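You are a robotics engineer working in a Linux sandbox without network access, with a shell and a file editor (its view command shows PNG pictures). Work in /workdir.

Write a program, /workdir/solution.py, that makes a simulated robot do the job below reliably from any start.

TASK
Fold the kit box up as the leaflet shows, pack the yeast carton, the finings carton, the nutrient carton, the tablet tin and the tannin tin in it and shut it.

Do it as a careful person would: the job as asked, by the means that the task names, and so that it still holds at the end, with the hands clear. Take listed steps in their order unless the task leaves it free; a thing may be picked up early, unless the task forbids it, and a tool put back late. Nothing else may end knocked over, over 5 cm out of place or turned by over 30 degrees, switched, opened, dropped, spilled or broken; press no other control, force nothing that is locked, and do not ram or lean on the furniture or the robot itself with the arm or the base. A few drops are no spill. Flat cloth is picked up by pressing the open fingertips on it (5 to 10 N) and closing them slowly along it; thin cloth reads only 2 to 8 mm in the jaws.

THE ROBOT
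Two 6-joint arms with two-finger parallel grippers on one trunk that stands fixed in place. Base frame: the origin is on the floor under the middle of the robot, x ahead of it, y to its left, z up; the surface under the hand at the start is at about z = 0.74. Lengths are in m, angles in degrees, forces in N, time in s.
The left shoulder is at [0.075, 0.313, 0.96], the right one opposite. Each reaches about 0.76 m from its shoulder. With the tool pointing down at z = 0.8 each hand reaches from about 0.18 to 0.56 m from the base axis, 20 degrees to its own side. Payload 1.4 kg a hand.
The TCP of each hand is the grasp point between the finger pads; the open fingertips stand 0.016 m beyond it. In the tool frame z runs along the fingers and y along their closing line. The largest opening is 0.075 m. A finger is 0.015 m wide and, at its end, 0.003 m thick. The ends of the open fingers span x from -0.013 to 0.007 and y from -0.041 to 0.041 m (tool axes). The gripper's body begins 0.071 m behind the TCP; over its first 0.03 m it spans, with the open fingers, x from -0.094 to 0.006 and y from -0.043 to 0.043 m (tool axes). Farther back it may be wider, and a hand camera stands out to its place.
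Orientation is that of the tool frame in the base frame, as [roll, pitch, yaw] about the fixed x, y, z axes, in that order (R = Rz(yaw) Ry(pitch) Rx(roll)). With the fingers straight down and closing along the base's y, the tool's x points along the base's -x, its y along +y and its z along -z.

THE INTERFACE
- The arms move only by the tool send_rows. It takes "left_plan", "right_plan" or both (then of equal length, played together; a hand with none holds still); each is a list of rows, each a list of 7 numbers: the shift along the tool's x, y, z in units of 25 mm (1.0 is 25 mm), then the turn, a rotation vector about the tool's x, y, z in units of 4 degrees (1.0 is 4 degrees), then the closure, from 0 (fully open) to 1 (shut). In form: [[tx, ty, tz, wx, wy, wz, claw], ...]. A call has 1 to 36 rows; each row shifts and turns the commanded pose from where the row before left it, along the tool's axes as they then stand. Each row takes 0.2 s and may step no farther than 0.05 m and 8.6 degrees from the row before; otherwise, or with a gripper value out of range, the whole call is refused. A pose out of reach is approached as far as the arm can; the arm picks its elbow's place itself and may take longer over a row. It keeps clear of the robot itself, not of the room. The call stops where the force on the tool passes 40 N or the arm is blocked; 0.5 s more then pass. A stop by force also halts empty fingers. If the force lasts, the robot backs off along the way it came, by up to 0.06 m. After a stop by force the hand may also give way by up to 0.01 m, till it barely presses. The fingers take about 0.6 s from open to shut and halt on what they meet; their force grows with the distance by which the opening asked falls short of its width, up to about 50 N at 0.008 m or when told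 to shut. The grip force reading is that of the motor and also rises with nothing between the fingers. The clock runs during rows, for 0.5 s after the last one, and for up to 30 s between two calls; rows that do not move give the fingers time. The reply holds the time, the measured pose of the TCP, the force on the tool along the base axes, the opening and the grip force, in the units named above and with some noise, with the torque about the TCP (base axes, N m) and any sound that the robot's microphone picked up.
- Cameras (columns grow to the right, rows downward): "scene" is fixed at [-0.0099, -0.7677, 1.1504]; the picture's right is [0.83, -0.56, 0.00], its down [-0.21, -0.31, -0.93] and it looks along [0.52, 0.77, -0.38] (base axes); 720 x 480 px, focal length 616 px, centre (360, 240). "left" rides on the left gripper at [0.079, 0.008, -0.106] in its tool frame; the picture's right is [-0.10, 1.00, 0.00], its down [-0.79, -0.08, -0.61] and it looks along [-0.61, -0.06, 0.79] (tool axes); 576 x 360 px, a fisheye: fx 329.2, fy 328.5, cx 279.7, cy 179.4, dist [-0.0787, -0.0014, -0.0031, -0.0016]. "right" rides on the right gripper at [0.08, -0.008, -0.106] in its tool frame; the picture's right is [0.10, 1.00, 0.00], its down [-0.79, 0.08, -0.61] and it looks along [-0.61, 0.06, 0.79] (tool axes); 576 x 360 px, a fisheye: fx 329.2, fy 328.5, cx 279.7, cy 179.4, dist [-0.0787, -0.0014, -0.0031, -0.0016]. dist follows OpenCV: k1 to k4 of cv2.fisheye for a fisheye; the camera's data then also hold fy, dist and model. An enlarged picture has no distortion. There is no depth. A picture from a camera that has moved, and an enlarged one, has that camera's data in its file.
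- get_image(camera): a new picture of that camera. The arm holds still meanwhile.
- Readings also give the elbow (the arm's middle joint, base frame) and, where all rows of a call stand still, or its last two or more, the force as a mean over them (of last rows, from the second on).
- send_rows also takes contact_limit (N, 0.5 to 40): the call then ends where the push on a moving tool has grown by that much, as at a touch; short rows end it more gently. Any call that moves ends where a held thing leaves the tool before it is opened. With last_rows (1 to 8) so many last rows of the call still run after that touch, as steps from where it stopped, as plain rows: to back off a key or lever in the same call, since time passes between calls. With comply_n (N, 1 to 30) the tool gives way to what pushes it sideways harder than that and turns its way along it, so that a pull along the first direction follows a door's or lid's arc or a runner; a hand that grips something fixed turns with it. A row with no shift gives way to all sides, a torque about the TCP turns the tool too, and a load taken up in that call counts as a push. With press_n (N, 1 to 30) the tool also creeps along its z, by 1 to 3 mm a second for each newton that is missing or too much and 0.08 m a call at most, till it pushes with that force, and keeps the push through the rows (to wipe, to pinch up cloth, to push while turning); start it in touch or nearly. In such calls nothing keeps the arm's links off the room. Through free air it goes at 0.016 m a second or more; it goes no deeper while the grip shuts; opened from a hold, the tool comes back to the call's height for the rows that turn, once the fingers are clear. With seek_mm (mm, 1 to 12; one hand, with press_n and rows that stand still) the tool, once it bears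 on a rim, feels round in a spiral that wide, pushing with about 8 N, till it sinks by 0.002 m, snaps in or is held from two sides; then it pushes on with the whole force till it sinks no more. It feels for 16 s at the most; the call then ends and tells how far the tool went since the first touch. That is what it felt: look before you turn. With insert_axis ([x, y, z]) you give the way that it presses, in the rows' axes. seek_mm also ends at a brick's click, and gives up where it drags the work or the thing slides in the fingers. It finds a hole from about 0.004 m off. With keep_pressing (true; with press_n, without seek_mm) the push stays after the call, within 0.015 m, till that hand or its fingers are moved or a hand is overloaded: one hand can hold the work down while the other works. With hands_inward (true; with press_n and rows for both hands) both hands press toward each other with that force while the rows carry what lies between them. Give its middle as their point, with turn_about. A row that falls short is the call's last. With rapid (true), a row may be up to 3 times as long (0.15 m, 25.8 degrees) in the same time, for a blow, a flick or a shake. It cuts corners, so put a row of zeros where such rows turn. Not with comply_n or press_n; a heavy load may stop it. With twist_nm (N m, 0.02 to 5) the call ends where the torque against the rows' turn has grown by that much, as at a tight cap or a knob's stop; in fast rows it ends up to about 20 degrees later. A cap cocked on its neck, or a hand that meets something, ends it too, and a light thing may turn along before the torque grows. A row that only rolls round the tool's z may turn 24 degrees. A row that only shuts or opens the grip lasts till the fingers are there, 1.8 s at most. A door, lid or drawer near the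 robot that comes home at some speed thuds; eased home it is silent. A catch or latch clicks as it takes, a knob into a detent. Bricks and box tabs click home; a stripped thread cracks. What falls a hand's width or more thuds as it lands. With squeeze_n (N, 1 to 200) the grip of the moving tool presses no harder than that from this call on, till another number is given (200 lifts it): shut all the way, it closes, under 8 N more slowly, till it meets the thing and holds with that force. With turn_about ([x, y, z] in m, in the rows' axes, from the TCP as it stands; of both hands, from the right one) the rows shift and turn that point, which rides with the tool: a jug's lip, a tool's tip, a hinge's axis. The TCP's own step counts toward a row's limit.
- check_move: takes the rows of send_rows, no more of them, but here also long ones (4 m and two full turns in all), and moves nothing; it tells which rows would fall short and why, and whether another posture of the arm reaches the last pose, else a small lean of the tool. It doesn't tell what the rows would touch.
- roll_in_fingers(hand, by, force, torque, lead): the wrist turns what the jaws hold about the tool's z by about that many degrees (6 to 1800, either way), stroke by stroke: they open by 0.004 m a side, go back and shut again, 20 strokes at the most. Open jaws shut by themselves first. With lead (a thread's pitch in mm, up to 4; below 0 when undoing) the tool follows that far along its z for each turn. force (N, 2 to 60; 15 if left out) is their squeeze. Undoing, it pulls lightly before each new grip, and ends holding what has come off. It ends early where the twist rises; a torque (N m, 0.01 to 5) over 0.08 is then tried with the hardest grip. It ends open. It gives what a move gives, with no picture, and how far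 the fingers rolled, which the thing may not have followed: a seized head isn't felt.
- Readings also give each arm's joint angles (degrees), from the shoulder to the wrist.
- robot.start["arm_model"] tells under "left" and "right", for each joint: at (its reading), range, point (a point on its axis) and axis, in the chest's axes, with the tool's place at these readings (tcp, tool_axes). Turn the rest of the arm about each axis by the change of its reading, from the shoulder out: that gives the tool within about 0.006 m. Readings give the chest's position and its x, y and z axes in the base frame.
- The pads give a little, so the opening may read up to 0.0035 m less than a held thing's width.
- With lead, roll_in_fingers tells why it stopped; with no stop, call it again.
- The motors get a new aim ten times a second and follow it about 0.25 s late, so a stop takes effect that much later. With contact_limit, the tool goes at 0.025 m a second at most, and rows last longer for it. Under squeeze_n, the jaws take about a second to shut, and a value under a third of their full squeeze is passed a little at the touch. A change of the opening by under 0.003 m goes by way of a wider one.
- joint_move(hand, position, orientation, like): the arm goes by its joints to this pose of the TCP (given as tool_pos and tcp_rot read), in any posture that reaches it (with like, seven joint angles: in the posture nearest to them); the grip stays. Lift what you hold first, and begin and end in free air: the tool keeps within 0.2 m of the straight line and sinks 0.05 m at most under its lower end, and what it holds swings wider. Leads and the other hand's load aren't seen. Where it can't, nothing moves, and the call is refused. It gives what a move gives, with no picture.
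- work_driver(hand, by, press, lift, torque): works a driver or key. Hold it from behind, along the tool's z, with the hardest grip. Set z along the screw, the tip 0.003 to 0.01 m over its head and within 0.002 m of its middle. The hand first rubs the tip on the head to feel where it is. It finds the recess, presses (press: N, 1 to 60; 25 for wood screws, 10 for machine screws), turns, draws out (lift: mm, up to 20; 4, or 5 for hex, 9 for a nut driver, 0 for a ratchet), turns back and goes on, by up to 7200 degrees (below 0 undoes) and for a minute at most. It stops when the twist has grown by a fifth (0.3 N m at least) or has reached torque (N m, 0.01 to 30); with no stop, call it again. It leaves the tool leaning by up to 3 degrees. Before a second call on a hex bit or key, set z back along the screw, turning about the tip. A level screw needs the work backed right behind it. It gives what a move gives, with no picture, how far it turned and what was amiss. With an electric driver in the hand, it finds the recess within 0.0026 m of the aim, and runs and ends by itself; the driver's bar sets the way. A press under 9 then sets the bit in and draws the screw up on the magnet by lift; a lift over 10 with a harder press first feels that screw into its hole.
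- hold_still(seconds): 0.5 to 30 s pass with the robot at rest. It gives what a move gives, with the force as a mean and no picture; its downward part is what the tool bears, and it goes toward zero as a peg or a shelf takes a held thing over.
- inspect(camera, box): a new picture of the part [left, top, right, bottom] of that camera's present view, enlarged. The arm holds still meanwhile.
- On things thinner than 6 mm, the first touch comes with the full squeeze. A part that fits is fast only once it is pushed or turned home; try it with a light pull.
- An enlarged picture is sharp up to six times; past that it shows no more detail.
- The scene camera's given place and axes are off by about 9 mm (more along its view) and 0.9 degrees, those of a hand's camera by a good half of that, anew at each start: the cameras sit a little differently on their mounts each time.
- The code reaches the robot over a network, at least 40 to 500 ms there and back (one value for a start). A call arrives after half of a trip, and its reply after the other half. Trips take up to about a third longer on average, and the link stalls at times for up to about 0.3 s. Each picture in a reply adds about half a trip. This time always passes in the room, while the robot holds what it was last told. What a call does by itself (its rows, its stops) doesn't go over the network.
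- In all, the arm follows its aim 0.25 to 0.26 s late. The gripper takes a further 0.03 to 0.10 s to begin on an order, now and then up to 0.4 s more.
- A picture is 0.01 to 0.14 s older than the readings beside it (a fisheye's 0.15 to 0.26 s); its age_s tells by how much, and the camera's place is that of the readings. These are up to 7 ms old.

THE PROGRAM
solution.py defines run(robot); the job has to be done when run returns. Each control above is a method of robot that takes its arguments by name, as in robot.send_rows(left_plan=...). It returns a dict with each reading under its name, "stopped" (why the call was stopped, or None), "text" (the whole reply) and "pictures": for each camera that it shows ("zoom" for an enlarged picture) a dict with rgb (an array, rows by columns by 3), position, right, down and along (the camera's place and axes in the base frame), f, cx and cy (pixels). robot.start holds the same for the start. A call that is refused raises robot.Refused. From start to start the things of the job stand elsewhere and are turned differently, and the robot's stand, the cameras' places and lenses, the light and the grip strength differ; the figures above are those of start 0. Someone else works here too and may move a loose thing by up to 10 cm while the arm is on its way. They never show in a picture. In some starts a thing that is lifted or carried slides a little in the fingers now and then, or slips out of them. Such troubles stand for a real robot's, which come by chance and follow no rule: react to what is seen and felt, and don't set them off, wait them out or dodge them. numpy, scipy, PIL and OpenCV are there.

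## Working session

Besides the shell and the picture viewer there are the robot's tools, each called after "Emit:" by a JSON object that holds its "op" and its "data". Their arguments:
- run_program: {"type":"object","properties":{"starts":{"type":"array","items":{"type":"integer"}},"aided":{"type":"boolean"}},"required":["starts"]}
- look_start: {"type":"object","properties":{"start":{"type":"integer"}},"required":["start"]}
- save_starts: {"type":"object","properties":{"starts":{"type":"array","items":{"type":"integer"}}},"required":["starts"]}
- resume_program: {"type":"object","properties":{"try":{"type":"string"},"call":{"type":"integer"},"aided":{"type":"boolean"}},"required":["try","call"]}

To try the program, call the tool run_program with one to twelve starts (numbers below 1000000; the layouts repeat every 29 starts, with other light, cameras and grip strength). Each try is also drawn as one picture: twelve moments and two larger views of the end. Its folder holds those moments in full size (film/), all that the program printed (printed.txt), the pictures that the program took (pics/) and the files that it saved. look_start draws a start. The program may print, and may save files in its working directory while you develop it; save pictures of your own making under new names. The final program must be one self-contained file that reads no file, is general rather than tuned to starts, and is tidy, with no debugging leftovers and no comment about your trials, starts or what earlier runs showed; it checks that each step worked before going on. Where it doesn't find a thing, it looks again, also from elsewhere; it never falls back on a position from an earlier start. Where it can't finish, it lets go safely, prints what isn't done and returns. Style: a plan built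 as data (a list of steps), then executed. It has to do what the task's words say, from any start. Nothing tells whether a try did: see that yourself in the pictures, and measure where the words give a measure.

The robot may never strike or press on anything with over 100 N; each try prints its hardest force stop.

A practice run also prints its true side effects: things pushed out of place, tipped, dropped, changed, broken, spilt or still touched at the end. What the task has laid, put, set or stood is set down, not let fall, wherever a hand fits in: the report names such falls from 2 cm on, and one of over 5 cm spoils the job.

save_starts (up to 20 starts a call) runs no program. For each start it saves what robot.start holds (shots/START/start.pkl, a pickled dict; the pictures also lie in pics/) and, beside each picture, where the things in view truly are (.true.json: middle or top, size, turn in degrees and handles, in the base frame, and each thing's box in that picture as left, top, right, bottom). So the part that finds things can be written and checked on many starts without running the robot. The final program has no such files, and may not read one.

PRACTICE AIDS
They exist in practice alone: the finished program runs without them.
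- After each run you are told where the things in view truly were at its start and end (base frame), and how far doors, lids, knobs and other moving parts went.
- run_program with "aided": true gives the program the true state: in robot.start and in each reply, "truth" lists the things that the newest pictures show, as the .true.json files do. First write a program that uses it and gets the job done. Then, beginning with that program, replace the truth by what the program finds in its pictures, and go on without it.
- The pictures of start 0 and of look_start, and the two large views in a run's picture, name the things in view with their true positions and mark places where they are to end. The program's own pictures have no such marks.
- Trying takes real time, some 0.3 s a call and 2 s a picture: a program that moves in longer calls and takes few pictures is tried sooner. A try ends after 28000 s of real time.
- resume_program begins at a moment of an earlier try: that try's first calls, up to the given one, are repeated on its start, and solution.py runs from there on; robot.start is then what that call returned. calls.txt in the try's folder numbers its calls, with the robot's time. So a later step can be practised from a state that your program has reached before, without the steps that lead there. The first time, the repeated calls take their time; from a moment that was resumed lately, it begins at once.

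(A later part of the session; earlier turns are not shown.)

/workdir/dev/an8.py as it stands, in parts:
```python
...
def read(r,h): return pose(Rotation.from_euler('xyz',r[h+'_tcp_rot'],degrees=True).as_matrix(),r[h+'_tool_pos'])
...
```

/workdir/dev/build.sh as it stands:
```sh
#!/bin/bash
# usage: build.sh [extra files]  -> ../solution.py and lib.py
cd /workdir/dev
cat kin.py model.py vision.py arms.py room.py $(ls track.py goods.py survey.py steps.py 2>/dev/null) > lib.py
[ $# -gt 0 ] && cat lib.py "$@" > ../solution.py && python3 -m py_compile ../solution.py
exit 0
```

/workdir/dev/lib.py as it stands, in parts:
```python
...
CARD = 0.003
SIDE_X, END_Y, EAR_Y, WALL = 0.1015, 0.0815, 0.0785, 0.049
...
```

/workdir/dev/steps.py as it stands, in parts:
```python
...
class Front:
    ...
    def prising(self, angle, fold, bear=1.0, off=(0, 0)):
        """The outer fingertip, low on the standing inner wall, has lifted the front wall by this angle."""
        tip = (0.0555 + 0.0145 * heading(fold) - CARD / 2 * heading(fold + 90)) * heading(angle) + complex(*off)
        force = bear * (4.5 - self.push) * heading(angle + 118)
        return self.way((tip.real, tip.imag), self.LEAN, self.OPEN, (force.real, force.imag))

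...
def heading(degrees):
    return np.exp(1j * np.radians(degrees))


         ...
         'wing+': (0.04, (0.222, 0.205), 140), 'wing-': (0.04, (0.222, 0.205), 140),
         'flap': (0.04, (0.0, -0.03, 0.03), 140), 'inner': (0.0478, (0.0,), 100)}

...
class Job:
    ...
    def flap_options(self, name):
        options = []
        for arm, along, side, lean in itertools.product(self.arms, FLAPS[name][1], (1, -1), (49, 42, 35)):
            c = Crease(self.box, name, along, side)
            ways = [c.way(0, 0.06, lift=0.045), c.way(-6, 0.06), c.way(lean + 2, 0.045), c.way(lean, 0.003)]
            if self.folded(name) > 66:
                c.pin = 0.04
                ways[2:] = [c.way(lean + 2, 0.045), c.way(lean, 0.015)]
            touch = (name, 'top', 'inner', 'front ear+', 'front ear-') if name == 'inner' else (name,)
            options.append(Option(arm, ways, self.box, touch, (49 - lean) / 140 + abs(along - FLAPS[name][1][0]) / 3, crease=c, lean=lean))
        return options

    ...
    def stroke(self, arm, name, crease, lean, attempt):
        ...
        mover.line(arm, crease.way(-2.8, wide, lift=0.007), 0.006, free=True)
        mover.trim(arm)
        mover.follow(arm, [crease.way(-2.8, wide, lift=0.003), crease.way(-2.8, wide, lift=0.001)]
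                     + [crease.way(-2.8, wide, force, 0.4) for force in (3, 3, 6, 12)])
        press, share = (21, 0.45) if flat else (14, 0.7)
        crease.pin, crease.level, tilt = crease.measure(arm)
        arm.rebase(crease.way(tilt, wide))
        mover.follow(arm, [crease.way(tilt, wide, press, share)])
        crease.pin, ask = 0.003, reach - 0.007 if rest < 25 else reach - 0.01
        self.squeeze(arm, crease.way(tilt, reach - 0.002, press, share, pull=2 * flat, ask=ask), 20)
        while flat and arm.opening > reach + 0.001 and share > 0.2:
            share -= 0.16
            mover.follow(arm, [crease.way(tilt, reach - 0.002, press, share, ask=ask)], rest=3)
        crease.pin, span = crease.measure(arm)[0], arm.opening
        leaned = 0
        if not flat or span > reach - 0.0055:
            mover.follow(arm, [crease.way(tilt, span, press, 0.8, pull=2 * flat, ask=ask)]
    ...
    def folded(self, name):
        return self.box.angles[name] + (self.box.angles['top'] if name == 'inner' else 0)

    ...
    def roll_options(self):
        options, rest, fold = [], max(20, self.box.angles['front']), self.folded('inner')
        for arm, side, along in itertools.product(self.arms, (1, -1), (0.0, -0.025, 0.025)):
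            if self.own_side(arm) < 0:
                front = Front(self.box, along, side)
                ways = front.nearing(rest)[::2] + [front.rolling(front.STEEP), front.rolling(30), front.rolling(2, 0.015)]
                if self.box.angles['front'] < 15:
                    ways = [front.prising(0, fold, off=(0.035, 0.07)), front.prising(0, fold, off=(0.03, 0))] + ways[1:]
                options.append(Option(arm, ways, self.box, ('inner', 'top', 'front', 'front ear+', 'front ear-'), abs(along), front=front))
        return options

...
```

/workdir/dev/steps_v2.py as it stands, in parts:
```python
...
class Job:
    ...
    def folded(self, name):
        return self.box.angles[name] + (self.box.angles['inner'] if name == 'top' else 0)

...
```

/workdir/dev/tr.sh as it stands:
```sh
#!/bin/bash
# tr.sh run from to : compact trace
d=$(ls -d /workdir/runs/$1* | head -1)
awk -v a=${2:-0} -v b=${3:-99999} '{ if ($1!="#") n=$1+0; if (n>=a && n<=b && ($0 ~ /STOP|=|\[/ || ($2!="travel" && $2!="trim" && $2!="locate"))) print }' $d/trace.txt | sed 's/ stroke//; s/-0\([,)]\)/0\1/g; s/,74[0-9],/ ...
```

```bash
cd /workdir/dev; cat exp23.py; ./tr.sh 043 300 356 170; ls ../runs/043_start12/ck_* | xargs -n1 basename | tr '\n' ' '; cat mkck.py ck.sh
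```

```text
def run(robot):
    robot=Log(robot); mv,box=robot.restore(); job=Aided(robot,mv,box); job.true_room(.19); robot.sync(); mock=robot.r.__class__.__name__=='Mock'
    def do(f,*a,fake=None):
        ok=f(*a); print(f.__name__,a,ok,robot.n); robot.say(robot.true())
        if mock and a: 
            for t in robot.truth:
                if SHORT.get(t['name'][8:])==a[0]: t['now']=fake or 80; box.angles[a[0]]=t['now']
        if mock and f.__name__=='lift_front': box.angles['front']=22; [t.update(now=22) for t in robot.truth if t['name'].endswith('front wall')]
        return ok is not False or mock
    stages=[('tipped',[(job.fold_flap,('side+',60),60),(job.tip_blank,('side-',),14)]),
            ('sides',[(job.fold_flap,('side-',LEAST),None),(job.fold_flap,('side+',LEAST),None)]),
            ('ears',[(job.turn_ear,(n,),None) for n in ('front ear+','front ear-','back ear-','back ear+')]),
            ('top',[(job.fold_flap,('inner',48),56)]),('front',[(job.roll_front,(),None)])]
    names=[s[0] for s in stages]; done=robot.extra.get('stage')
    for name,steps in stages[names.index(FROM):names.index(UNTIL)+1]:
        if not all(do(f,*a,fake=k) for f,a,k in steps): break
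        robot.checkpoint(name,stage=name)
    robot.save()
FROM,UNTIL,LEAST='top','front',76
302 R(0,-165,2) m(0,-2,1) z(0,2) F(0,2,16) o64.8 g0
303 R(0,-166,2) m(0,0,0) z(0,2) F(1,2,25) o64.8 g0
304 squeeze R(0,-158,2) m(0,-1,0) z(-1,2) F(-2,-4,19) o51.6 g17 box=425,-226,-164,0
305 R(0,-159,2) m(0,-2,0) z(-1,2) F(0,-3,17) o50.7 g16
306 R(0,-159,2) m(0,-2,0) z(-1,2) F(0,-3,18) o50.7 g17
307 R(7,-158,17) m(-3,-1,-9) z(-1,-25) F(0,2,6) o40.6 g0 box=436,-232,-164,0 side-=81 STOP row 9 (right hand): the held thing left
308 R(8,-155,12) m(-1,1,-2) z(0,-24) F(0,1,6) o40.5 g0 side-=80 fe-=66
309 R(13,-167,49) m(4,-4,-2) z(1,2) F(2,1,0) o64.6 g0 box=437,-234,-164,0
311 R(1,-162,4) m(0,1,-4) z(0,5) F(3,1,0) o64.6 g0
314 R(0,-167,2) m(0,-4,1) z(0,2) F(-2,-2,18) o64.6 g0
315 R(0,-167,2) m(0,0,0) z(0,2) F(-1,-1,24) o64.6 g0
316 squeeze R(-1,-159,2) m(-1,-2,0) z(-1,2) F(-1,-4,19) o49.9 g17 box=436,-231,-164,0
317 R(-1,-159,2) m(-1,-3,0) z(-1,2) F(-1,-4,20) o49.8 g18
318 R(0,-159,2) m(0,-3,0) z(-1,2) F(-2,-4,19) o49.8 g17
319 R(0,-153,22) m(0,5,-2) z(0,-47) F(1,-4,10) o42.9 g11 box=436,-239,-165,0 top=11 inner=40 fe-=60
320 R(0,-160,14) m(-1,-2,0) z(0,-25) F(0,-1,4) o42.0 g6 top=2 inner=26 fe-=58
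321 R(9,-175,51) m(8,-5,0) z(1,1) F(3,1,0) o67.1 g0 box=437,-242,-165,0 inner=17 top=0
323 R(0,-168,10) m(0,-5,1) z(0,4) F(1,0,0) o64.0 g0
326 R(0,-161,2) m(0,2,1) z(0,2) F(-1,0,16) o63.9 g0
327 R(2,-161,1) m(2,1,-1) z(0,2) F(-1,-1,26) o63.9 g0
328 squeeze R(0,-155,1) m(1,2,-1) z(-1,2) F(-2,-5,21) o53.1 g16 box=436,-240,-165,0
329 R(0,-156,2) m(0,1,-1) z(-1,2) F(-1,-4,22) o53.1 g15
330 R(0,-156,2) m(0,1,-1) z(-1,2) F(-2,-4,21) o52.9 g17
331 R(-1,-151,22) m(-1,9,-3) z(0,-47) F(1,-2,8) o39.7 g8 box=437,-254,-166,0 top=8 inner=62
332 squeeze R(-2,-148,27) m(-1,-1,10) z(0,-50) F(1,-3,11) o29.9 g7 top=6 inner=73
333 squeeze R(-1,-141,32) m(0,2,19) z(0,-51) F(2,-1,14) o19.7 g10 top=4 inner=88
334 squeeze R(2,-128,16) m(3,8,6) z(0,-49) F(1,0,11) o7.5 g1 box=436,-252,-166,0 top=6 inner=129 fe-=71 STOP row 5 (right hand): the held thing left
335 squeeze R(-1,-130,7) m(0,5,-2) z(0,-49) F(5,1,11) o7.5 g0 fe-=69
336 squeeze R(1,-130,8) m(1,2,2) z(0,-50) F(2,-4,10) o2.5 g31 box=440,-252,-165,0 inner=131 fe-=71
337 R(-1,-139,11) m(2,-4,8) z(0,5) F(2,0,10) o2.2 g30 box=440,-255,-164,0 inner=85 top=0
338 R(6,-137,46) m(6,7,-5) z(1,0) F(0,-1,0) o26.4 g0 box=441,-257,-165,0 inner=75
# {box: (441, -257, 741, -165.0, 0), side+: 79.1, front ear+: 76.1, back ear+: 68.7, front: 0.8, inner: 74.9, side-: 79.6, wing-: 1.3, back ear-: 74.2, front ear-: 70.1}
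# front right 49 [0.11] [  0.  -81.5   0. ] [1. 0. 0.]
342 R(-6,-126,28) m(-6,-2,-3) z(-2,3) F(-1,1,0) o74.8 g0
343 R(-1,-113,9) m(-2,2,1) z(-1,3) F(0,0,1) o74.8 g0
346 R(0,-115,2) m(0,0,1) z(0,2) F(0,2,13) o74.8 g0
347 R(0,-114,1) m(0,1,-1) z(0,2) F(-1,2,24) o74.7 g0
348 squeeze R(-1,-107,1) m(0,-2,-1) z(0,2) F(-1,-3,19) o60.8 g16 box=440,-254,-165,0 top=4 inner=86
349 R(0,-108,1) m(0,-2,-1) z(0,2) F(-1,-3,19) o60.6 g16
350 R(0,-108,1) m(0,-2,-1) z(0,2) F(-1,-3,18) o60.7 g16
351 R(-1,-100,25) m(-1,4,-4) z(0,-48) F(1,-3,8) o50.7 g8 box=442,-262,-165,0 front=49 top=6 inner=88 side-=75 fe-=74
352 R(-2,-108,17) m(-1,-1,1) z(0,-27) F(-2,0,4) o50.2 g4 front=28 top=4 fe-=71
353 R(5,-120,49) m(5,-2,-3) z(1,0) F(1,0,-1) o74.2 g0 box=443,-265,-165,0 front=22 top=2 inner=75
# {box: (443, -265, 742, -165.0, 0), side+: 78.1, front ear+: 77.0, back ear+: 68.7, front: 22.2, top: 1.5, inner: 75.3, side-: 74.7, wing-: 1.3, back ear-: 74.1, front e
# arrange [-0.45] [0.14] [-60.  60.   0.] 0.00
ck_160.pkl ck_171.pkl ck_175.pkl ck_186.pkl ck_196.pkl ck_199.pkl ck_207.pkl ck_212.pkl ck_218.pkl ck_225.pkl ck_231.pkl ck_238.pkl ck_244.pkl ck_250.pkl ck_256.pkl ck_269.pkl ck_275.pkl ck_281.pkl ck_287.pkl ck_293.pkl ck_298.pkl ck_310.pkl ck_322.pkl ck_339.pkl ck_341.pkl ck_354.pkl ck_364.pkl ck_369.pkl ck_398.pkl ck_ears.pkl ck_front.pkl ck_lift.pkl ck_sides.pkl ck_top.pkl # mkck.py 045 396 : state.py for any (unstopped) call of a run
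import sys,glob,pickle,zlib,base64,re,numpy as np
from lib import *
d=glob.glob('/workdir/runs/%s*'%sys.argv[1])[0]; n=int(sys.argv[2])
cks=[pickle.load(open(f,'rb')) for f in glob.glob(d+'/ck_*.pkl')]
L=pickle.load(open(d+'/log.pkl','rb')); last=max(c['n'] for c in cks); first=int(open(d+'/trace.txt').read().split('\n')[[not l.startswith('#') for l in open(d+'/trace.txt').read().split('\n')].index(True)].split()[0])
ck=max([c for c in cks if c['n']<=n] or cks[:1],key=lambda c:c['n']); name,kw,r,note=L[n-first+1]
start=ck['start']
for s,a in ck['arms'].items():
    arm=Arm(s,start); arm.__dict__.update(a)
    for _,kw2,r2,_ in L[:n-first+2]:
        arm.take(r2)
        if s+'_plan' in kw2: arm.asked=(1-kw2[s+'_plan'][-1][6])*FULL_OPENING
    for k in ('aim','goal','lean','errors'): setattr(arm,k,note['arms'][s][k])
    ck['arms'][s]={k:v for k,v in arm.__dict__.items() if k!='chain'}
for _,_,r2,_ in L[:n-first+2]: ck['truth']=list({t['name']:t for t in ck['truth']+r2.get('truth',[])}.values())
ck['n']=n; print(name,n,{s:round(a['opening'],4) for s,a in ck['arms'].items()})
open('state.py','w').write('STATE=%r\n'%base64.b64encode(zlib.compress(pickle.dumps(ck))))
#!/bin/bash
# ck.sh runs/xxx name : embed that checkpoint as state.py
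python3 -c "
import zlib,base64,pickle
b=open('/workdir/$1/ck_$2.pkl','rb').read(); print('resume at call',pickle.loads(b)['n'])
open('/workdir/dev/state.py','w').write('STATE=%r\n'%base64.b64encode(zlib.compress(b)))"
```

```bash
cd /workdir/dev; python3 - <<'E'
s=open('steps.py').read()
s=s.replace("'inner': (0.0478, (0.0,), 100)}","'top': (0.0543, (0.0,), 125)}")
s=s.replace("(self.box.angles['top'] if name == 'inner' else 0)","(self.box.angles['inner'] if name == 'top' else 0)")
s=s.replace("if name == 'inner' else (name,)","if name == 'top' else (name,)")
s=s.replace("self.folded('inner')","self.folded('top')")
s=s.replace("crease.pin, ask = 0.003, reach - 0.007 if rest < 25 else reach - 0.01","crease.pin, ask = 0.003, reach - (0.005 if name == 'top' and flat else 0.007 if rest < 25 else 0.01)")
open('steps.py','w').write(s)
E
sed -i "s/('top',\[(job.fold_flap,('inner',48),56)\])/('top',[(job.fold_flap,('top',60),66)])/; s/FROM,UNTIL,LEAST=.*/FROM,UNTIL,LEAST='top','top',76/" exp23.py
./ck.sh runs/043_start12 298; ./build.sh dbg.py state.py exp23.py; python3 mock.py runs/043_start12 298 2>&1 | tail -3; cat exp17.py | head -60; cat survey.py
```

```text
resume at call 298
fold_flap ('top', 60) False 648
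CHECKPOINT top call 648
mock calls 308
def press_to(job, arm, way_at, want, rounds=2):
    """Raise or ease the push till the reading is the wanted one."""
    ask = want
    for _ in range(rounds):
        if abs(arm.force[2] - want) < 1.5: break
        ask += np.clip(want - arm.force[2], -6, 6)
        job.mover.follow(arm, [way_at(ask)], rest=2)
    return ask

def pinch2(job, arm, name, L, al, mode, F=20, N=14, pin=0.013, pull=3, lean=45):
    mv, robot, box = job.mover, job.robot, job.box
    job.locate(); c, lean = job.creases(arm, name, L, (al,), pin, (lean, 40, 35, 30))
    O = min(0.075, L + pin + .005)
    job.set_down(arm, c, -3, O, F - 4, .7); out = [job.st(arm, c, name)]
    ask = press_to(job, arm, lambda f: c.way(-3, O, f - 4, .7), F - 4) + 4 if 0 else F
    ask = press_to(job, arm, lambda f: c.way(-3, O, f, .75), F, 3) if not mv.follow(arm, [c.way(-3, O, F - 2, .75)], rest=2) else F
    c.pin = c.measure(arm)[0]
    def W(t, span, opening, share, pl=pull):
        w = c.way(t, span, ask, share, pull=pl); w.opening = opening; return w
    if mode == 'pos':
        for _ in range(2):
            if not mv.follow(arm, [W(-3, c.span(0, 0), L - .014, .8, 0)], rest=6, squeeze_n=6): break
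        out.append(job.st(arm, c, name)); o = arm.opening - (N - 4) / 4300
        c.pin = c.measure(arm)[0]
        mv.follow(arm, [W(-3, arm.opening, o, .9)], rest=5, squeeze_n=200)
    else:
        o = L - .014
        for _ in range(2):
            if not mv.follow(arm, [W(-3, c.span(0, 0), o, .85)], rest=6, squeeze_n=N): break
    out.append(job.st(arm, c, name)); c.pin = c.measure(arm)[0]; span = arm.opening
    for ts in ((0, 4, 8, 12), (16, 20, 25), np.linspace(30, lean, 4)):
        mv.follow(arm, [W(t, span, o, min(1, .9 + t / 40)) for t in ts]); out.append(job.st(arm, c, name)); t = ts[-1]
        if robot.ang(name) < t / 2: break
    mv.follow(arm, [c.way(t, O, 6) for t in (t, t, *np.linspace(t, 0, 8))], squeeze_n=8); mv.line(arm, c.way(0, O, lift=.07), .015, free=True)
    print(name, mode, F, N, f'ask{ask:.0f}', ', '.join(out), '->', robot.ang(name), robot.true()['box'][:2])

def calibrate(robot):
    mv=Mover(robot); robot.mover=mv
    b=[t for t in robot.truth if t['name']=='kit box'][0]
    box=Box(*b['centre'][:2],np.radians(b['yaw']),0.74); robot.box=box; job=Job(robot,mv,box)
    sv=Survey(mv,box)
    for arm,other,n in ((job.right,job.left,13),(job.left,job.right,12)):
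        job.park(other)
        for q in sv.poses(arm,n):
            mv.swing(arm,q,FULL_OPENING); sv.look(arm)
        k=len(sv.scatter(arm)); sv.review(arm)
        print('err',np.degrees(arm.errors[:6]),arm.errors[18:21]*1000,'views',k,'scatter',np.array(sv.scatter(arm))*1000)
    print('box',box.place[:2]*1000,np.degrees(box.place[2]),box.table,b['centre'],b['yaw'])
    job.park(job.left); robot.sync()
    robot.checkpoint('cal')
    return job

def run(robot):
    robot=Log(robot); job=calibrate(robot)
    modes=('pos','sq') if robot.truebox()[0]<.37 else ('sq','pos')
    for k,(name,L,al) in enumerate((('side-',.0485,0),('side+',.0485,0),('wing-',.04,.222),('wing+',.04,.222),('flap',.04,0))):
        pinch2(job,job.right,name,L,al,modes[k%2])
    robot.save()


# ---------------------------------------------------------------- calibration
SIGHT = unit([-0.45, 0, 0.89])       # a free line of sight of the hand's camera, over the fingertips
STAND = np.array([[-0.3, -0.455, 0.825], [0.155, 0.455, 0.882]])      # the robot's own shoulder board
ERROR_SPREAD = np.r_[[0.04] * 6, np.radians([1e-3, 0.1, 0.08, 0.3, 0.3, 0.01]), np.radians([0.15] + [0.08] * 5),
                     [0.005] * 3, [0.006] * 3]
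ERROR_PRIOR = np.r_[[0.0] * 6, np.radians([0, 0.05, 0.03, 0.3, 0.2, 0]), np.radians([-0.2] + [-0.08] * 5), [0.0] * 6]


def stand_clearance(arm, points):
    """Distance of the hand from the robot's shoulder board and from its own arm's foot."""
    board = np.linalg.norm(np.maximum(0, np.maximum(STAND[0] - points, points - STAND[1])), axis=1)
    foot = np.linalg.norm(points[:, :2] - arm.chain.points[0, :2], axis=1) - 0.06
    return min(board.min(), np.where(points[:, 2] > STAND[1, 2], foot, 1.0).min())


def beyond_box(box, points):
    """How far points reach past the flat blank's far side, toward the leaflet that leans back there."""
    local = apply(inv(box.frame()), points)
    far = np.sign(np.cos(box.place[2]))
    return (far * local[:, 0] - SIDE_END - 0.35 * local[:, 2]).max()


class Survey:
    """Finds the arms' errors and the blank's place together, from many pictures of the flat blank."""

    def __init__(self, mover, box):
        self.mover, self.box = mover, box
        self.views, self.tips, self.pictures = [], {}, {}
        self.table = box.table

    def poses(self, arm, count):
        """Reachable, safe and widely different joint poses from which the hand's camera sees the blank."""
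        random = np.random.default_rng(0)
        base, found = arm.chain.points[0], []
        for _ in range(900):
            target = apply(self.box.frame(), [random.uniform(-0.06, 0.06), random.uniform(-0.12, 0.22), 0])
            outward = unit(np.r_[target[:2] - base[:2], 0])
            tool = hand(np.zeros(3), np.r_[random.uniform(-0.55, 0.55, 2), -1], turn(UP, random.uniform(-105, 105)) @ -outward)
            sight = tool[:3, :3] @ SIGHT
            tool[:3, 3] = target - sight * random.uniform(0.22, 0.36) - tool[:3, :3] @ arm.seat[:3, 3]
            if sight[2] > -0.62:
                continue
            points = hand_points(tool, FULL_OPENING)
            if points[:, 2].min() < self.table + 0.075 or beyond_box(self.box, points) > 0 \
                    or stand_clearance(arm, points) < 0.05:
                continue
            q, miss = arm.solve(tool, seed_for(arm, tool), 0.12)
            if miss < 1e-3:
                found.append(q)
            if len(found) >= 70:
                break
        chosen = [arm.joints()]
        while found and len(chosen) <= count:
            apart = [min(np.linalg.norm((q - c) * [1.5, 1, 1, 1, 1.5, 0.6]) for c in chosen) for q in found]
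            chosen.append(found.pop(int(np.argmax(apart))))
        order = [chosen.pop(0)]
        while chosen:
            order.append(chosen.pop(int(np.argmin([np.abs(q - order[-1]).max() for q in chosen]))))
        return order[1:]

    def match(self, arm, state, picture, reach):
        _, seen = match_flat(picture, inv(self.box.frame()) @ arm.camera(state), reach)
        if seen is not None and seen[3].sum() > 16:
            self.views.append((arm, state, seen))

    def settle(self, arm):
        """Fit, and leave out the views that do not agree with the rest."""
        while True:
            self.adjust(arm)
            own, scatter = [view for view in self.views if view[0] is arm], self.scatter(arm)
            if len(own) < 3 or max(scatter) < 0.002:
                return len(own)
            self.views = [view for view in self.views if view is not own[int(np.argmax(scatter))]]

    def review(self, arm):
        """Match all of an arm's pictures again, now that its errors are known."""
        self.views = [view for view in self.views if view[0] is not arm]
        for state, picture in self.pictures[arm]:
            self.match(arm, state, picture, 0.012)
        return self.settle(arm)

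    def look(self, arm):
        picture = self.mover.robot.get_image(camera=arm.side)['pictures'][arm.side]
        self.pictures.setdefault(arm, []).append((arm.state(), picture))
        self.match(arm, arm.state(), picture, 0.036 if sum(view[0] is arm for view in self.views) < 4 else 0.016)
        if len(self.tips.get(arm, [])) < 2:
            zoom = self.mover.robot.inspect(camera=arm.side, box=[140, 40, 420, 260])['pictures']['zoom']
            tips = fingertip_rays(zoom, arm.mount(), arm.opening)
            if tips is not None:
                self.tips.setdefault(arm, []).append((tips, arm.opening))
        self.settle(arm)

    def adjust(self, *arms):
        """Least squares over these arms' errors, and over the blank's place if the right arm is among them."""
        free_box = any(arm.side == 'right' for arm in arms)
        views = [view for view in self.views if view[0] in arms]
        spread = np.r_[np.tile(ERROR_SPREAD, len(arms)), [0.05, 0.05, 0.2, 0.002] if free_box else []]
        prior = np.r_[np.tile(ERROR_PRIOR, len(arms)), [*self.box.place, self.table] if free_box else []]
        now = np.r_[np.concatenate([arm.errors for arm in arms]), [*self.box.place, self.box.table] if free_box else []]

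        def misses(x):
            errors = {arm: x[24 * k:24 * k + 24] for k, arm in enumerate(arms)}
            to_box = inv(pose(rot([0, 0, x[-2]]), [x[-4], x[-3], x[-1]]) if free_box else self.box.frame())
            parts = [seen[3] * edge_misses(seen, to_box @ arm.camera(state, errors[arm])) * 1000
                     for arm, state, seen in views]
            parts = [part / (1 + (part / 2.0) ** 2) ** 0.25 * 0.5 for part in parts]
            for arm in arms:
                for tips, opening in self.tips.get(arm, []):
                    corners = apply(inv(arm.mount(errors[arm])), fingertip_corners(opening))
                    parts.append(np.cross(tips, corners).ravel() / 0.0004)
            return np.concatenate(parts + [(x - prior) / spread])

        x = least_squares(misses, now, x_scale=spread, max_nfev=8).x
        for k, arm in enumerate(arms):
            arm.errors = x[24 * k:24 * k + 24]
        if free_box:
            self.box.place, self.box.table = x[-4:-1], x[-1]

    def scatter(self, arm):
        """Root mean square miss (m) of each of the arm's views."""
        return [np.sqrt(np.mean(edge_misses(seen, inv(self.box.frame()) @ arm.camera(state)) ** 2))
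                for owner, state, seen in self.views if owner is arm]


def seed_for(arm, tool):
    return arm.chain.inverse(tool[None])[0][0]
```

Emit:
{"op": "resume_program", "data": {"try": "043_start12", "call": 298, "aided": true}}

```text
start 12: the program ran to its end; ended at 815 s after 64 calls; force stops 1, the hardest at 40 N; side effects: none; picture: runs/051_start12/film.png
truly, at the start (base frame, m): kit box middle [0.392, -0.08, 0.741], turned 173.0 degrees; yeast carton middle [0.502, 0.306, 0.754], turned -12.0 degrees; kit box inside top [0.392, -0.082, 0.743], turned 173.0 degrees; finings carton middle [0.528, 0.227, 0.755], turned -12.0 degrees; nutrient carton middle [0.472, 0.165, 0.755], turned -12.0 degrees; tablet tin middle [0.594, 0.287, 0.755], turned -12.0 degrees; tannin tin middle [0.564, 0.146, 0.755], turned -12.0 degrees; kit box right side middle [0.267, -0.064, 0.741], turned to 0.0 degrees (shut 90.0, open 0.0); kit box right front ear middle [0.281, 0.042, 0.741], turned to -0.0 degrees (shut 90.0, open 0.0); kit box right back ear middle [0.254, -0.169, 0.741], turned to 0.0 degrees (shut 90.0, open 0.0); kit box front wall middle [0.406, 0.025, 0.741], turned to -0.0 degrees (shut 90.0, open 0.0); kit box wall top middle [0.409, 0.053, 0.741], turned to -0.0 degrees (shut 90.0, open 0.0); kit box inner wall middle [0.413, 0.08, 0.741], turned to -0.0 degrees (shut 90.0, open 0.0); kit box back wall middle [0.379, -0.186, 0.741], turned to -0.0 degrees (shut 90.0, open 0.0); kit box right lid wing middle [0.251, -0.274, 0.741], turned to 0.0 degrees (shut 90.0, open 0.0); kit box left side middle [0.518, -0.096, 0.741], turned to 0.0 degrees (shut 90.0, open 0.0)
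truly, at the end (base frame, m): kit box middle [0.414, -0.229, 0.742], turned -174.0 degrees; yeast carton middle [0.502, 0.306, 0.754], turned -12.0 degrees; kit box inside top [0.414, -0.231, 0.743], turned -174.0 degrees; finings carton middle [0.528, 0.227, 0.755], turned -12.0 degrees; nutrient carton middle [0.472, 0.165, 0.755], turned -12.0 degrees; tablet tin middle [0.594, 0.287, 0.755], turned -12.0 degrees; tannin tin middle [0.564, 0.146, 0.755], turned -12.0 degrees; kit box inner wall middle [0.397, -0.086, 0.768], turned to 42.3 degrees (shut 90.0, open 0.0); kit box wall top middle [0.398, -0.096, 0.743], turned to 30.4 degrees (shut 90.0, open 0.0); kit box front wall middle [0.402, -0.124, 0.742], turned to -0.1 degrees (shut 90.0, open 0.0); kit box right front ear middle [0.325, -0.154, 0.772], turned to 76.1 degrees (shut 90.0, open 0.0); kit box left front ear middle [0.483, -0.129, 0.771], turned to 63.5 degrees (shut 90.0, open 0.0); kit box right side middle [0.308, -0.241, 0.766], turned to 77.7 degrees (shut 90.0, open 0.0); kit box left side middle [0.519, -0.217, 0.766], turned to 79.3 degrees (shut 90.0, open 0.0); kit box left back ear middle [0.503, -0.305, 0.77], turned to 74.1 degrees (shut 90.0, open 0.0); kit box right back ear middle [0.342, -0.326, 0.771], turned to 68.7 degrees (shut 90.0, open 0.0)
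truly, parts that move: kit box right side turns from 90 (shut) to 0 (open) degrees: 0 at the start, 0 to 141.5 on the way, 77.7 at the end; kit box right front ear turns from 90 (shut) to 0 (open) degrees: -0 at the start, -10.6 to 145.6 on the way, 76.1 at the end; kit box right back ear turns from 90 (shut) to 0 (open) degrees: 0 at the start, -10.7 to 134.7 on the way, 68.7 at the end; kit box front wall turns from 90 (shut) to 0 (open) degrees: -0 at the start, -10.2 to 1.6 on the way, -0.1 at the end; kit box wall top turns from 90 (shut) to 0 (open) degrees: -0 at the start, -0.3 to 59.9 on the way, 30.4 at the end; kit box inner wall turns from 90 (shut) to 0 (open) degrees: -0 at the start, -1.4 to 77.6 on the way, 42.3 at the end; kit box back wall turns from 90 (shut) to 0 (open) degrees: -0 at the start, -2 to 2.4 on the way, -0 at the end; kit box right lid wing turns from 90 (shut) to 0 (open) degrees: 0 at the start, 0 to 0.1 on the way, 0.1 at the end
fold_flap ('top', 60) True 362
CHECKPOINT top call 362
```

```bash
cd /workdir/dev; ./tr.sh 051 0 9999 170
```

```text
# arrange [0.13] [0.13] [-20.   0.   0.] -10.00
299 travel R(-2,-158,88) m(-3,2,3) z(-1,1) F(0,0,-2) o60.5 g0 box=426,-229,-164,0 side+=79 fe+=76 be+=69 side-=76 be-=75 fe-=71
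302 take_wall R(109,2,22) m(3,2,-2) z(-10,1) F(0,-2,0) o31.0 g0
304 squeeze R(105,0,24) m(-1,0,0) z(-11,0) F(-1,-1,-1) o1.9 g59
305 slide R(105,0,26) m(4,-1,0) z(-10,0) F(-1,0,-2) o2.6 g20 box=401,-226,-173,1
306 trim R(104,1,28) m(-2,-3,2) z(-11,0) F(0,0,-1) o2.6 g20 box=405,-225,-174,1 side+=78
307 leave_wal R(101,0,26) m(-4,-4,3) z(-12,-1) F(0,0,1) o30.6 g0 box=405,-225,-174,0
308 leave_wal R(115,3,75) m(0,-1,2) z(-11,0) F(0,1,-1) o30.6 g0
# top right 49 [0.13] [   0.  -130.5    0. ] [1. 0. 0.]
313 R(0,-160,7) m(0,0,-1) z(0,3) F(3,1,1) o71.6 g0
316 R(0,-162,3) m(0,-2,2) z(0,2) F(-1,1,17) o71.2 g0
317 R(0,-163,2) m(0,-1,0) z(0,3) F(0,3,26) o70.9 g0
318 squeeze R(2,-157,1) m(1,-5,-2) z(-1,2) F(-1,-5,21) o53.9 g15 box=405,-221,-174,0
319 R(9,-150,22) m(6,6,-5) z(-1,-48) F(1,1,13) o48.2 g0 box=414,-229,-172,0 side-=80
320 R(11,-156,15) m(7,0,-2) z(0,-27) F(1,1,6) o48.8 g0
321 R(7,-171,51) m(2,-4,-1) z(0,0) F(2,2,1) o71.6 g0 box=416,-233,-172,0
323 R(0,-163,7) m(0,-3,-1) z(0,3) F(3,2,1) o71.6 g0
326 R(1,-161,2) m(1,-1,1) z(0,2) F(1,2,15) o71.7 g0
327 R(2,-161,1) m(2,0,0) z(1,2) F(-2,-1,25) o71.7 g0
328 squeeze R(0,-154,1) m(1,-1,-1) z(0,2) F(-2,-4,20) o59.4 g16 box=415,-230,-172,0
329 R(0,-155,1) m(1,-1,-1) z(-1,2) F(-1,-3,19) o59.4 g17
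330 R(0,-155,1) m(1,-1,-1) z(-1,2) F(-1,-4,19) o58.9 g17
331 R(1,-147,23) m(0,1,-5) z(0,-49) F(0,-2,8) o48.3 g0 box=417,-234,-172,0 top=10 fe-=66
332 R(2,-153,15) m(1,0,0) z(0,-27) F(-1,1,6) o48.9 g0
333 R(1,-165,51) m(1,-2,-1) z(0,-1) F(2,2,1) o72.8 g0 box=417,-237,-172,0
335 R(0,-162,9) m(0,-2,1) z(0,3) F(-1,0,2) o72.8 g0
338 R(-2,-162,2) m(-2,-2,1) z(-1,3) F(0,0,16) o72.5 g0
339 R(-1,-163,2) m(-1,-1,-1) z(0,3) F(-1,2,25) o72.4 g0
340 squeeze R(-2,-157,2) m(-2,-6,-1) z(-1,2) F(-1,-5,19) o54.1 g10 box=416,-232,-172,0
341 R(-2,-148,23) m(-2,-1,-4) z(0,-48) F(-1,-2,10) o49.2 g2 top=47 inner=14 fe-=64
342 R(-2,-155,15) m(-2,-1,-1) z(0,-25) F(0,0,6) o49.6 g4 top=30 inner=6
343 R(0,-167,52) m(-1,-1,0) z(0,-1) F(3,2,0) o72.8 g0 box=417,-236,-172,0 top=21 inner=0
# top right 49 [0.11] [   0.  -130.5    0. ] [1. 0. 0.]
348 R(0,-157,7) m(0,2,-1) z(0,3) F(3,1,1) o69.7 g0
350 R(-1,-161,2) m(-1,-2,1) z(0,3) F(-1,3,16) o69.5 g0
351 R(-1,-161,2) m(-1,0,0) z(0,2) F(-2,3,18) o69.4 g0
352 squeeze R(-1,-156,2) m(-1,-5,-1) z(-1,2) F(-1,-3,14) o47.9 g17 box=416,-233,-172,0
353 R(-2,-147,23) m(-1,0,-1) z(0,-50) F(-1,1,12) o45.3 g7 top=58 inner=16
354 squeeze R(-2,-146,28) m(-2,-4,8) z(0,-52) F(3,0,13) o36.1 g13 top=56 inner=24
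355 squeeze R(-2,-143,32) m(-2,-5,16) z(0,-53) F(3,0,15) o26.8 g15 top=54 inner=35
356 squeeze R(1,-126,15) m(-2,3,2) z(2,-51) F(2,1,13) o14.3 g2 box=414,-227,-174,0 top=60 inner=76 fe-=73 STOP row 7 (right hand): the held thing left
357 squeeze L(35,-729,183) m(5,3,3) z(0,0) F(-1,-1,2) o0.1 g35 R(1,-124,10) m(-1,5,-3) z(2,-50) F(2,-2,9) o14.6 g2 inner=78
358 R(1,-127,8) m(0,2,-2) z(1,-38) F(-2,1,10) o14.2 g1 top=53 inner=72 fe-=71
359 squeeze R(1,-132,8) m(1,-7,0) z(1,-40) F(0,-3,10) o4.3 g4 inner=77 fe-=68
360 R(1,-136,4) m(0,-3,1) z(-1,6) F(3,0,9) o3.9 g2 top=31 inner=53 fe-=64
361 R(6,-138,39) m(3,4,-13) z(1,2) F(-2,-1,-1) o27.7 g0 box=414,-229,-174,0 inner=42
# {box: (414, -229, 742, -174.0, 0), side+: 77.7, front ear+: 76.1, back ear+: 68.7, top: 30.4, inner: 42.3, side-: 79.3, wing-: 1.3, back ear-: 74.1, front ear-: 63.5}
```

```bash
cd /workdir/dev; python3 - <<'E'
s=open('steps.py').read()
s=s.replace("tip = (0.0555 + 0.0145 * heading(fold) - CARD","tip = (WALL + 0.0065 * heading(fold / 2) + 0.012 * heading(fold) - CARD")
open('steps.py','w').write(s)
E
sed -i "s/FROM,UNTIL,LEAST=.*/FROM,UNTIL,LEAST='front','front',76/" exp23.py
./ck.sh runs/051_start12 top; ./build.sh dbg.py state.py exp23.py; python3 mock.py runs/051_start12 362 2>&1 | tail -3
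```

```text
resume at call 362
roll_front () None 417
CHECKPOINT front call 417
mock calls 48
```

Emit:
{"op": "resume_program", "data": {"try": "051_start12", "call": 362, "aided": true}}

```text
start 12: the program ran to its end; ended at 920 s after 52 calls; force stops 0; side effects: none; picture: runs/052_start12/film.png
truly, at the start (base frame, m): kit box middle [0.392, -0.08, 0.741], turned 173.0 degrees; yeast carton middle [0.502, 0.306, 0.754], turned -12.0 degrees; kit box inside top [0.392, -0.082, 0.743], turned 173.0 degrees; finings carton middle [0.528, 0.227, 0.755], turned -12.0 degrees; nutrient carton middle [0.472, 0.165, 0.755], turned -12.0 degrees; tablet tin middle [0.594, 0.287, 0.755], turned -12.0 degrees; tannin tin middle [0.564, 0.146, 0.755], turned -12.0 degrees; kit box right side middle [0.267, -0.064, 0.741], turned to 0.0 degrees (shut 90.0, open 0.0); kit box right front ear middle [0.281, 0.042, 0.741], turned to -0.0 degrees (shut 90.0, open 0.0); kit box right back ear middle [0.254, -0.169, 0.741], turned to 0.0 degrees (shut 90.0, open 0.0); kit box front wall middle [0.406, 0.025, 0.741], turned to -0.0 degrees (shut 90.0, open 0.0); kit box wall top middle [0.409, 0.053, 0.741], turned to -0.0 degrees (shut 90.0, open 0.0); kit box inner wall middle [0.413, 0.08, 0.741], turned to -0.0 degrees (shut 90.0, open 0.0); kit box back wall middle [0.379, -0.186, 0.741], turned to -0.0 degrees (shut 90.0, open 0.0); kit box right lid wing middle [0.251, -0.274, 0.741], turned to 0.0 degrees (shut 90.0, open 0.0); kit box left side middle [0.518, -0.096, 0.741], turned to 0.0 degrees (shut 90.0, open 0.0)
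truly, at the end (base frame, m): kit box middle [0.393, -0.139, 0.741], turned -174.0 degrees; yeast carton middle [0.502, 0.306, 0.754], turned -12.0 degrees; kit box inside top [0.393, -0.141, 0.743], turned -174.0 degrees; finings carton middle [0.528, 0.227, 0.755], turned -12.0 degrees; nutrient carton middle [0.472, 0.165, 0.755], turned -12.0 degrees; tablet tin middle [0.594, 0.287, 0.755], turned -12.0 degrees; tannin tin middle [0.564, 0.146, 0.755], turned -12.0 degrees; kit box right back ear middle [0.321, -0.236, 0.771], turned to 68.6 degrees (shut 90.0, open 0.0); kit box back wall middle [0.405, -0.245, 0.741], turned to -0.0 degrees (shut 90.0, open 0.0); kit box inner wall middle [0.377, 0.011, 0.764], turned to 32.2 degrees (shut 90.0, open 0.0); kit box front wall middle [0.381, -0.033, 0.742], turned to 0.0 degrees (shut 90.0, open 0.0); kit box right front ear middle [0.305, -0.063, 0.772], turned to 76.1 degrees (shut 90.0, open 0.0); kit box left front ear middle [0.463, -0.04, 0.77], turned to 63.5 degrees (shut 90.0, open 0.0); kit box wall top middle [0.378, -0.006, 0.743], turned to 23.2 degrees (shut 90.0, open 0.0); kit box left back ear middle [0.482, -0.216, 0.77], turned to 74.1 degrees (shut 90.0, open 0.0); kit box right side middle [0.287, -0.151, 0.766], turned to 76.7 degrees (shut 90.0, open 0.0)
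truly, parts that move: kit box right side turns from 90 (shut) to 0 (open) degrees: 0 at the start, 0 to 79.2 on the way, 76.7 at the end; kit box right front ear turns from 90 (shut) to 0 (open) degrees: -0 at the start, -0 to 76.4 on the way, 76.1 at the end; kit box right back ear turns from 90 (shut) to 0 (open) degrees: 0 at the start, 0 to 68.8 on the way, 68.6 at the end; kit box front wall turns from 90 (shut) to 0 (open) degrees: -0 at the start, -0.2 to 9.3 on the way, 0 at the end; kit box wall top turns from 90 (shut) to 0 (open) degrees: -0 at the start, -0.2 to 59.9 on the way, 23.2 at the end; kit box inner wall turns from 90 (shut) to 0 (open) degrees: -0 at the start, -1.4 to 77.6 on the way, 32.2 at the end; kit box back wall turns from 90 (shut) to 0 (open) degrees: -0 at the start, -0.2 to 0.1 on the way, -0 at the end; kit box right lid wing turns from 90 (shut) to 0 (open) degrees: 0 at the start, 0 to 0.1 on the way, 0.1 at the end
roll_front () None 414
CHECKPOINT front call 414
```

```bash
cd /workdir/dev; ./tr.sh 052 0 9999 170
```

```text
# arrange [-0.05] [0.14] [-20.  90.   0.] 0.00
363 travel R(0,-140,76) m(-1,2,-9) z(0,1) F(0,0,-1) o28.0 g0 box=414,-229,-173,0 side+=78 fe+=76 be+=69 top=30 inner=42 side-=79 be-=74 fe-=64
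366 take_wall R(106,3,22) m(0,5,-1) z(-12,1) F(0,-1,1) o29.9 g0
369 squeeze R(105,-1,24) m(-2,-1,0) z(-13,0) F(-1,0,-1) o2.5 g18
370 slide R(105,-2,25) m(2,0,-1) z(-12,0) F(1,1,0) o2.5 g18 box=392,-140,-173,0
372 leave_wal R(106,0,22) m(1,0,-1) z(-12,0) F(0,1,1) o29.9 g0
373 leave_wal R(116,-1,72) m(0,-1,-1) z(-12,0) F(-1,1,-2) o29.9 g0
# front 0.15 0.00 1
378 hold_down R(5,27,3) m(5,2,-2) z(-16,-25) F(0,0,22) o0.0 g0
381 prise_fro L(1,-147,51) m(1,1,2) z(0,45) F(0,0,1) o66.0 g0
382 prise_fro L(2,-125,39) m(2,0,0) z(0,45) F(2,-2,1) o66.0 g0
383 prise_fro L(-2,-115,43) m(-2,3,4) z(0,46) F(3,-2,1) o66.2 g1 top=33
384 prise_fro L(-6,-101,68) m(-6,9,11) z(-1,48) F(0,-3,-2) o66.3 g1 front=9 top=44 inner=54
#    goal 18 est 36.04 push 1.80
385 prise_fro L(-5,-96,73) m(-6,4,3) z(-1,46) F(1,-2,-2) o66.2 g0 top=46 inner=58
#    goal 34 est 43.37 push 2.74
386 prise_fro L(-5,-85,80) m(-5,2,2) z(-1,46) F(1,-3,-1) o66.2 g0 front=8 top=49 inner=64
#    goal 48 est 55.70 push 3.51
387 prise_fro L(-1,-129,60) m(-2,2,1) z(0,45) F(-1,2,0) o66.0 g0 top=21 inner=29 front=0
389 roll_fron L(0,-128,53) m(-1,1,2) z(0,45) F(-1,-1,3) o65.9 g0 top=17 inner=25
390 roll_fron L(0,-113,35) m(0,2,4) z(0,46) F(2,-1,2) o65.9 g0 top=12 inner=19
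391 roll_fron L(-11,-63,76) m(-12,21,25) z(-2,50) F(0,0,-1) o66.0 g0 top=23 inner=32
#    goal 48 est 88.39 r 49.00 push 4.04
392 roll_fron L(-4,-76,70) m(-4,3,11) z(-1,52) F(-1,1,2) o66.0 g0
#    goal 62 est 72.57 r 44.65 push 5.00
393 roll_fron L(-1,-75,62) m(-2,0,-1) z(0,55) F(0,0,1) o66.0 g0
#    goal 74 est 72.30 r 35.25 push 4.83
394 roll_fron L(-2,-69,64) m(-2,0,-1) z(0,58) F(2,-1,0) o66.0 g0
#    goal 85 est 83.47 r 35.19 push 4.68
395 move L(-1,-78,52) m(-1,-3,-4) z(0,58) F(0,0,1) o42.9 g0
#    goal 85 est 78.44 r 33.32 push 4.02
396 move L(-6,-74,52) m(-6,-1,-1) z(-1,48) F(0,0,-1) o40.1 g0
#    goal 85 est 83.63 r 36.04 push 3.88
397 move L(1,-83,32) m(1,-12,-18) z(0,35) F(2,-1,1) o38.2 g0
#    goal 85 est 53.33 r 25.99 push 0.72
398 move L(2,-81,24) m(2,-10,-22) z(0,25) F(2,-2,1) o35.4 g0
#    goal 85 est 58.52 r 22.29 push -1.93
399 move L(2,-75,18) m(2,-4,-25) z(-1,15) F(2,-2,0) o32.8 g0
#    goal 85 est 70.04 r 15.17 push -3.43
400 move L(-2,-65,8) m(-2,6,-32) z(-1,6) F(2,-4,0) o32.0 g0
#    goal 85 est 112.78 r 4.41 push -0.65
401 move L(2,-80,7) m(1,-9,-33) z(0,3) F(2,-3,1) o32.0 g0
#    goal 85 est 71.55 r 15.14 push -1.99
402 move L(2,-77,3) m(2,-8,-19) z(0,2) F(2,-4,6) o31.7 g1
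#    goal 85 est 73.61 r 11.73 push -3.13
403 roll_fron get_image
404 squeeze L(2,-81,3) m(2,-9,-11) z(0,0) F(3,-4,9) o21.7 g1
405 squeeze L(1,-85,2) m(1,-8,-12) z(0,0) F(-1,3,6) o13.9 g1
406 squeeze L(0,-84,2) m(0,-5,-11) z(0,-1) F(3,-3,7) o0.0 g1
407 roll_fron get_image
408 squeeze L(0,-83,4) m(0,-5,-9) z(0,-1) F(1,-1,25) o0.0 g1
409 roll_fron L(0,-84,2) m(0,-5,-2) z(0,-1) F(-1,1,8) o0.0 g0
410 roll_fron L(1,-93,2) m(1,-14,-2) z(1,-3) F(-1,-1,6) o26.0 g0
411 roll_fron get_image
412 roll_fron L(-6,-82,88) m(-6,-3,-3) z(-1,-1) F(1,-1,-1) o26.0 g0
413 let_up R(11,43,76) m(-4,1,6) z(-17,-26) F(1,-1,-1) o0.0 g0
# {box: (393, -139, 741, -174.0, 0), side+: 76.7, front ear+: 76.1, back ear+: 68.6, top: 23.2, inner: 32.2, side-: 79.3, wing-: 1.3, back ear-: 74.1, front ear-: 63.5}
```

```bash
cd /workdir/dev; grep -n -A32 "def lift_options\|def lift_front" steps_v2.py | head -70; grep -l lift_fron ../runs/04*/trace.txt; for r in 040 041 042; do grep -B1 -A3 "lift_fron" ../runs/${r}_*/trace.txt | cut -c1-170 | head -24; done
```

```text
../runs/042_start12/trace.txt
356 bear L(0,-106,69) m(0,-0,-2) z(-0,-18) F(1,-3,-7) o2.5 g20 front=51 inner=55 fe-=71
357 lift_fron L(0,-130,48) m(0,3,0) z(0,-1) F(1,3,0) o2.5 g20 front=24 inner=66 fe-=64
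358 leave_wal L(-1,-130,48) m(-2,2,-1) z(0,-1) F(-0,3,-1) o29.5 g0
359 leave_wal L(-1,-130,100) m(-1,1,2) z(0,-1) F(0,0,-1) o29.5 g0
360 let_up R(13,-2,67) m(0,0,-4) z(-16,-25) F(0,-1,-1) o0.0 g18
```

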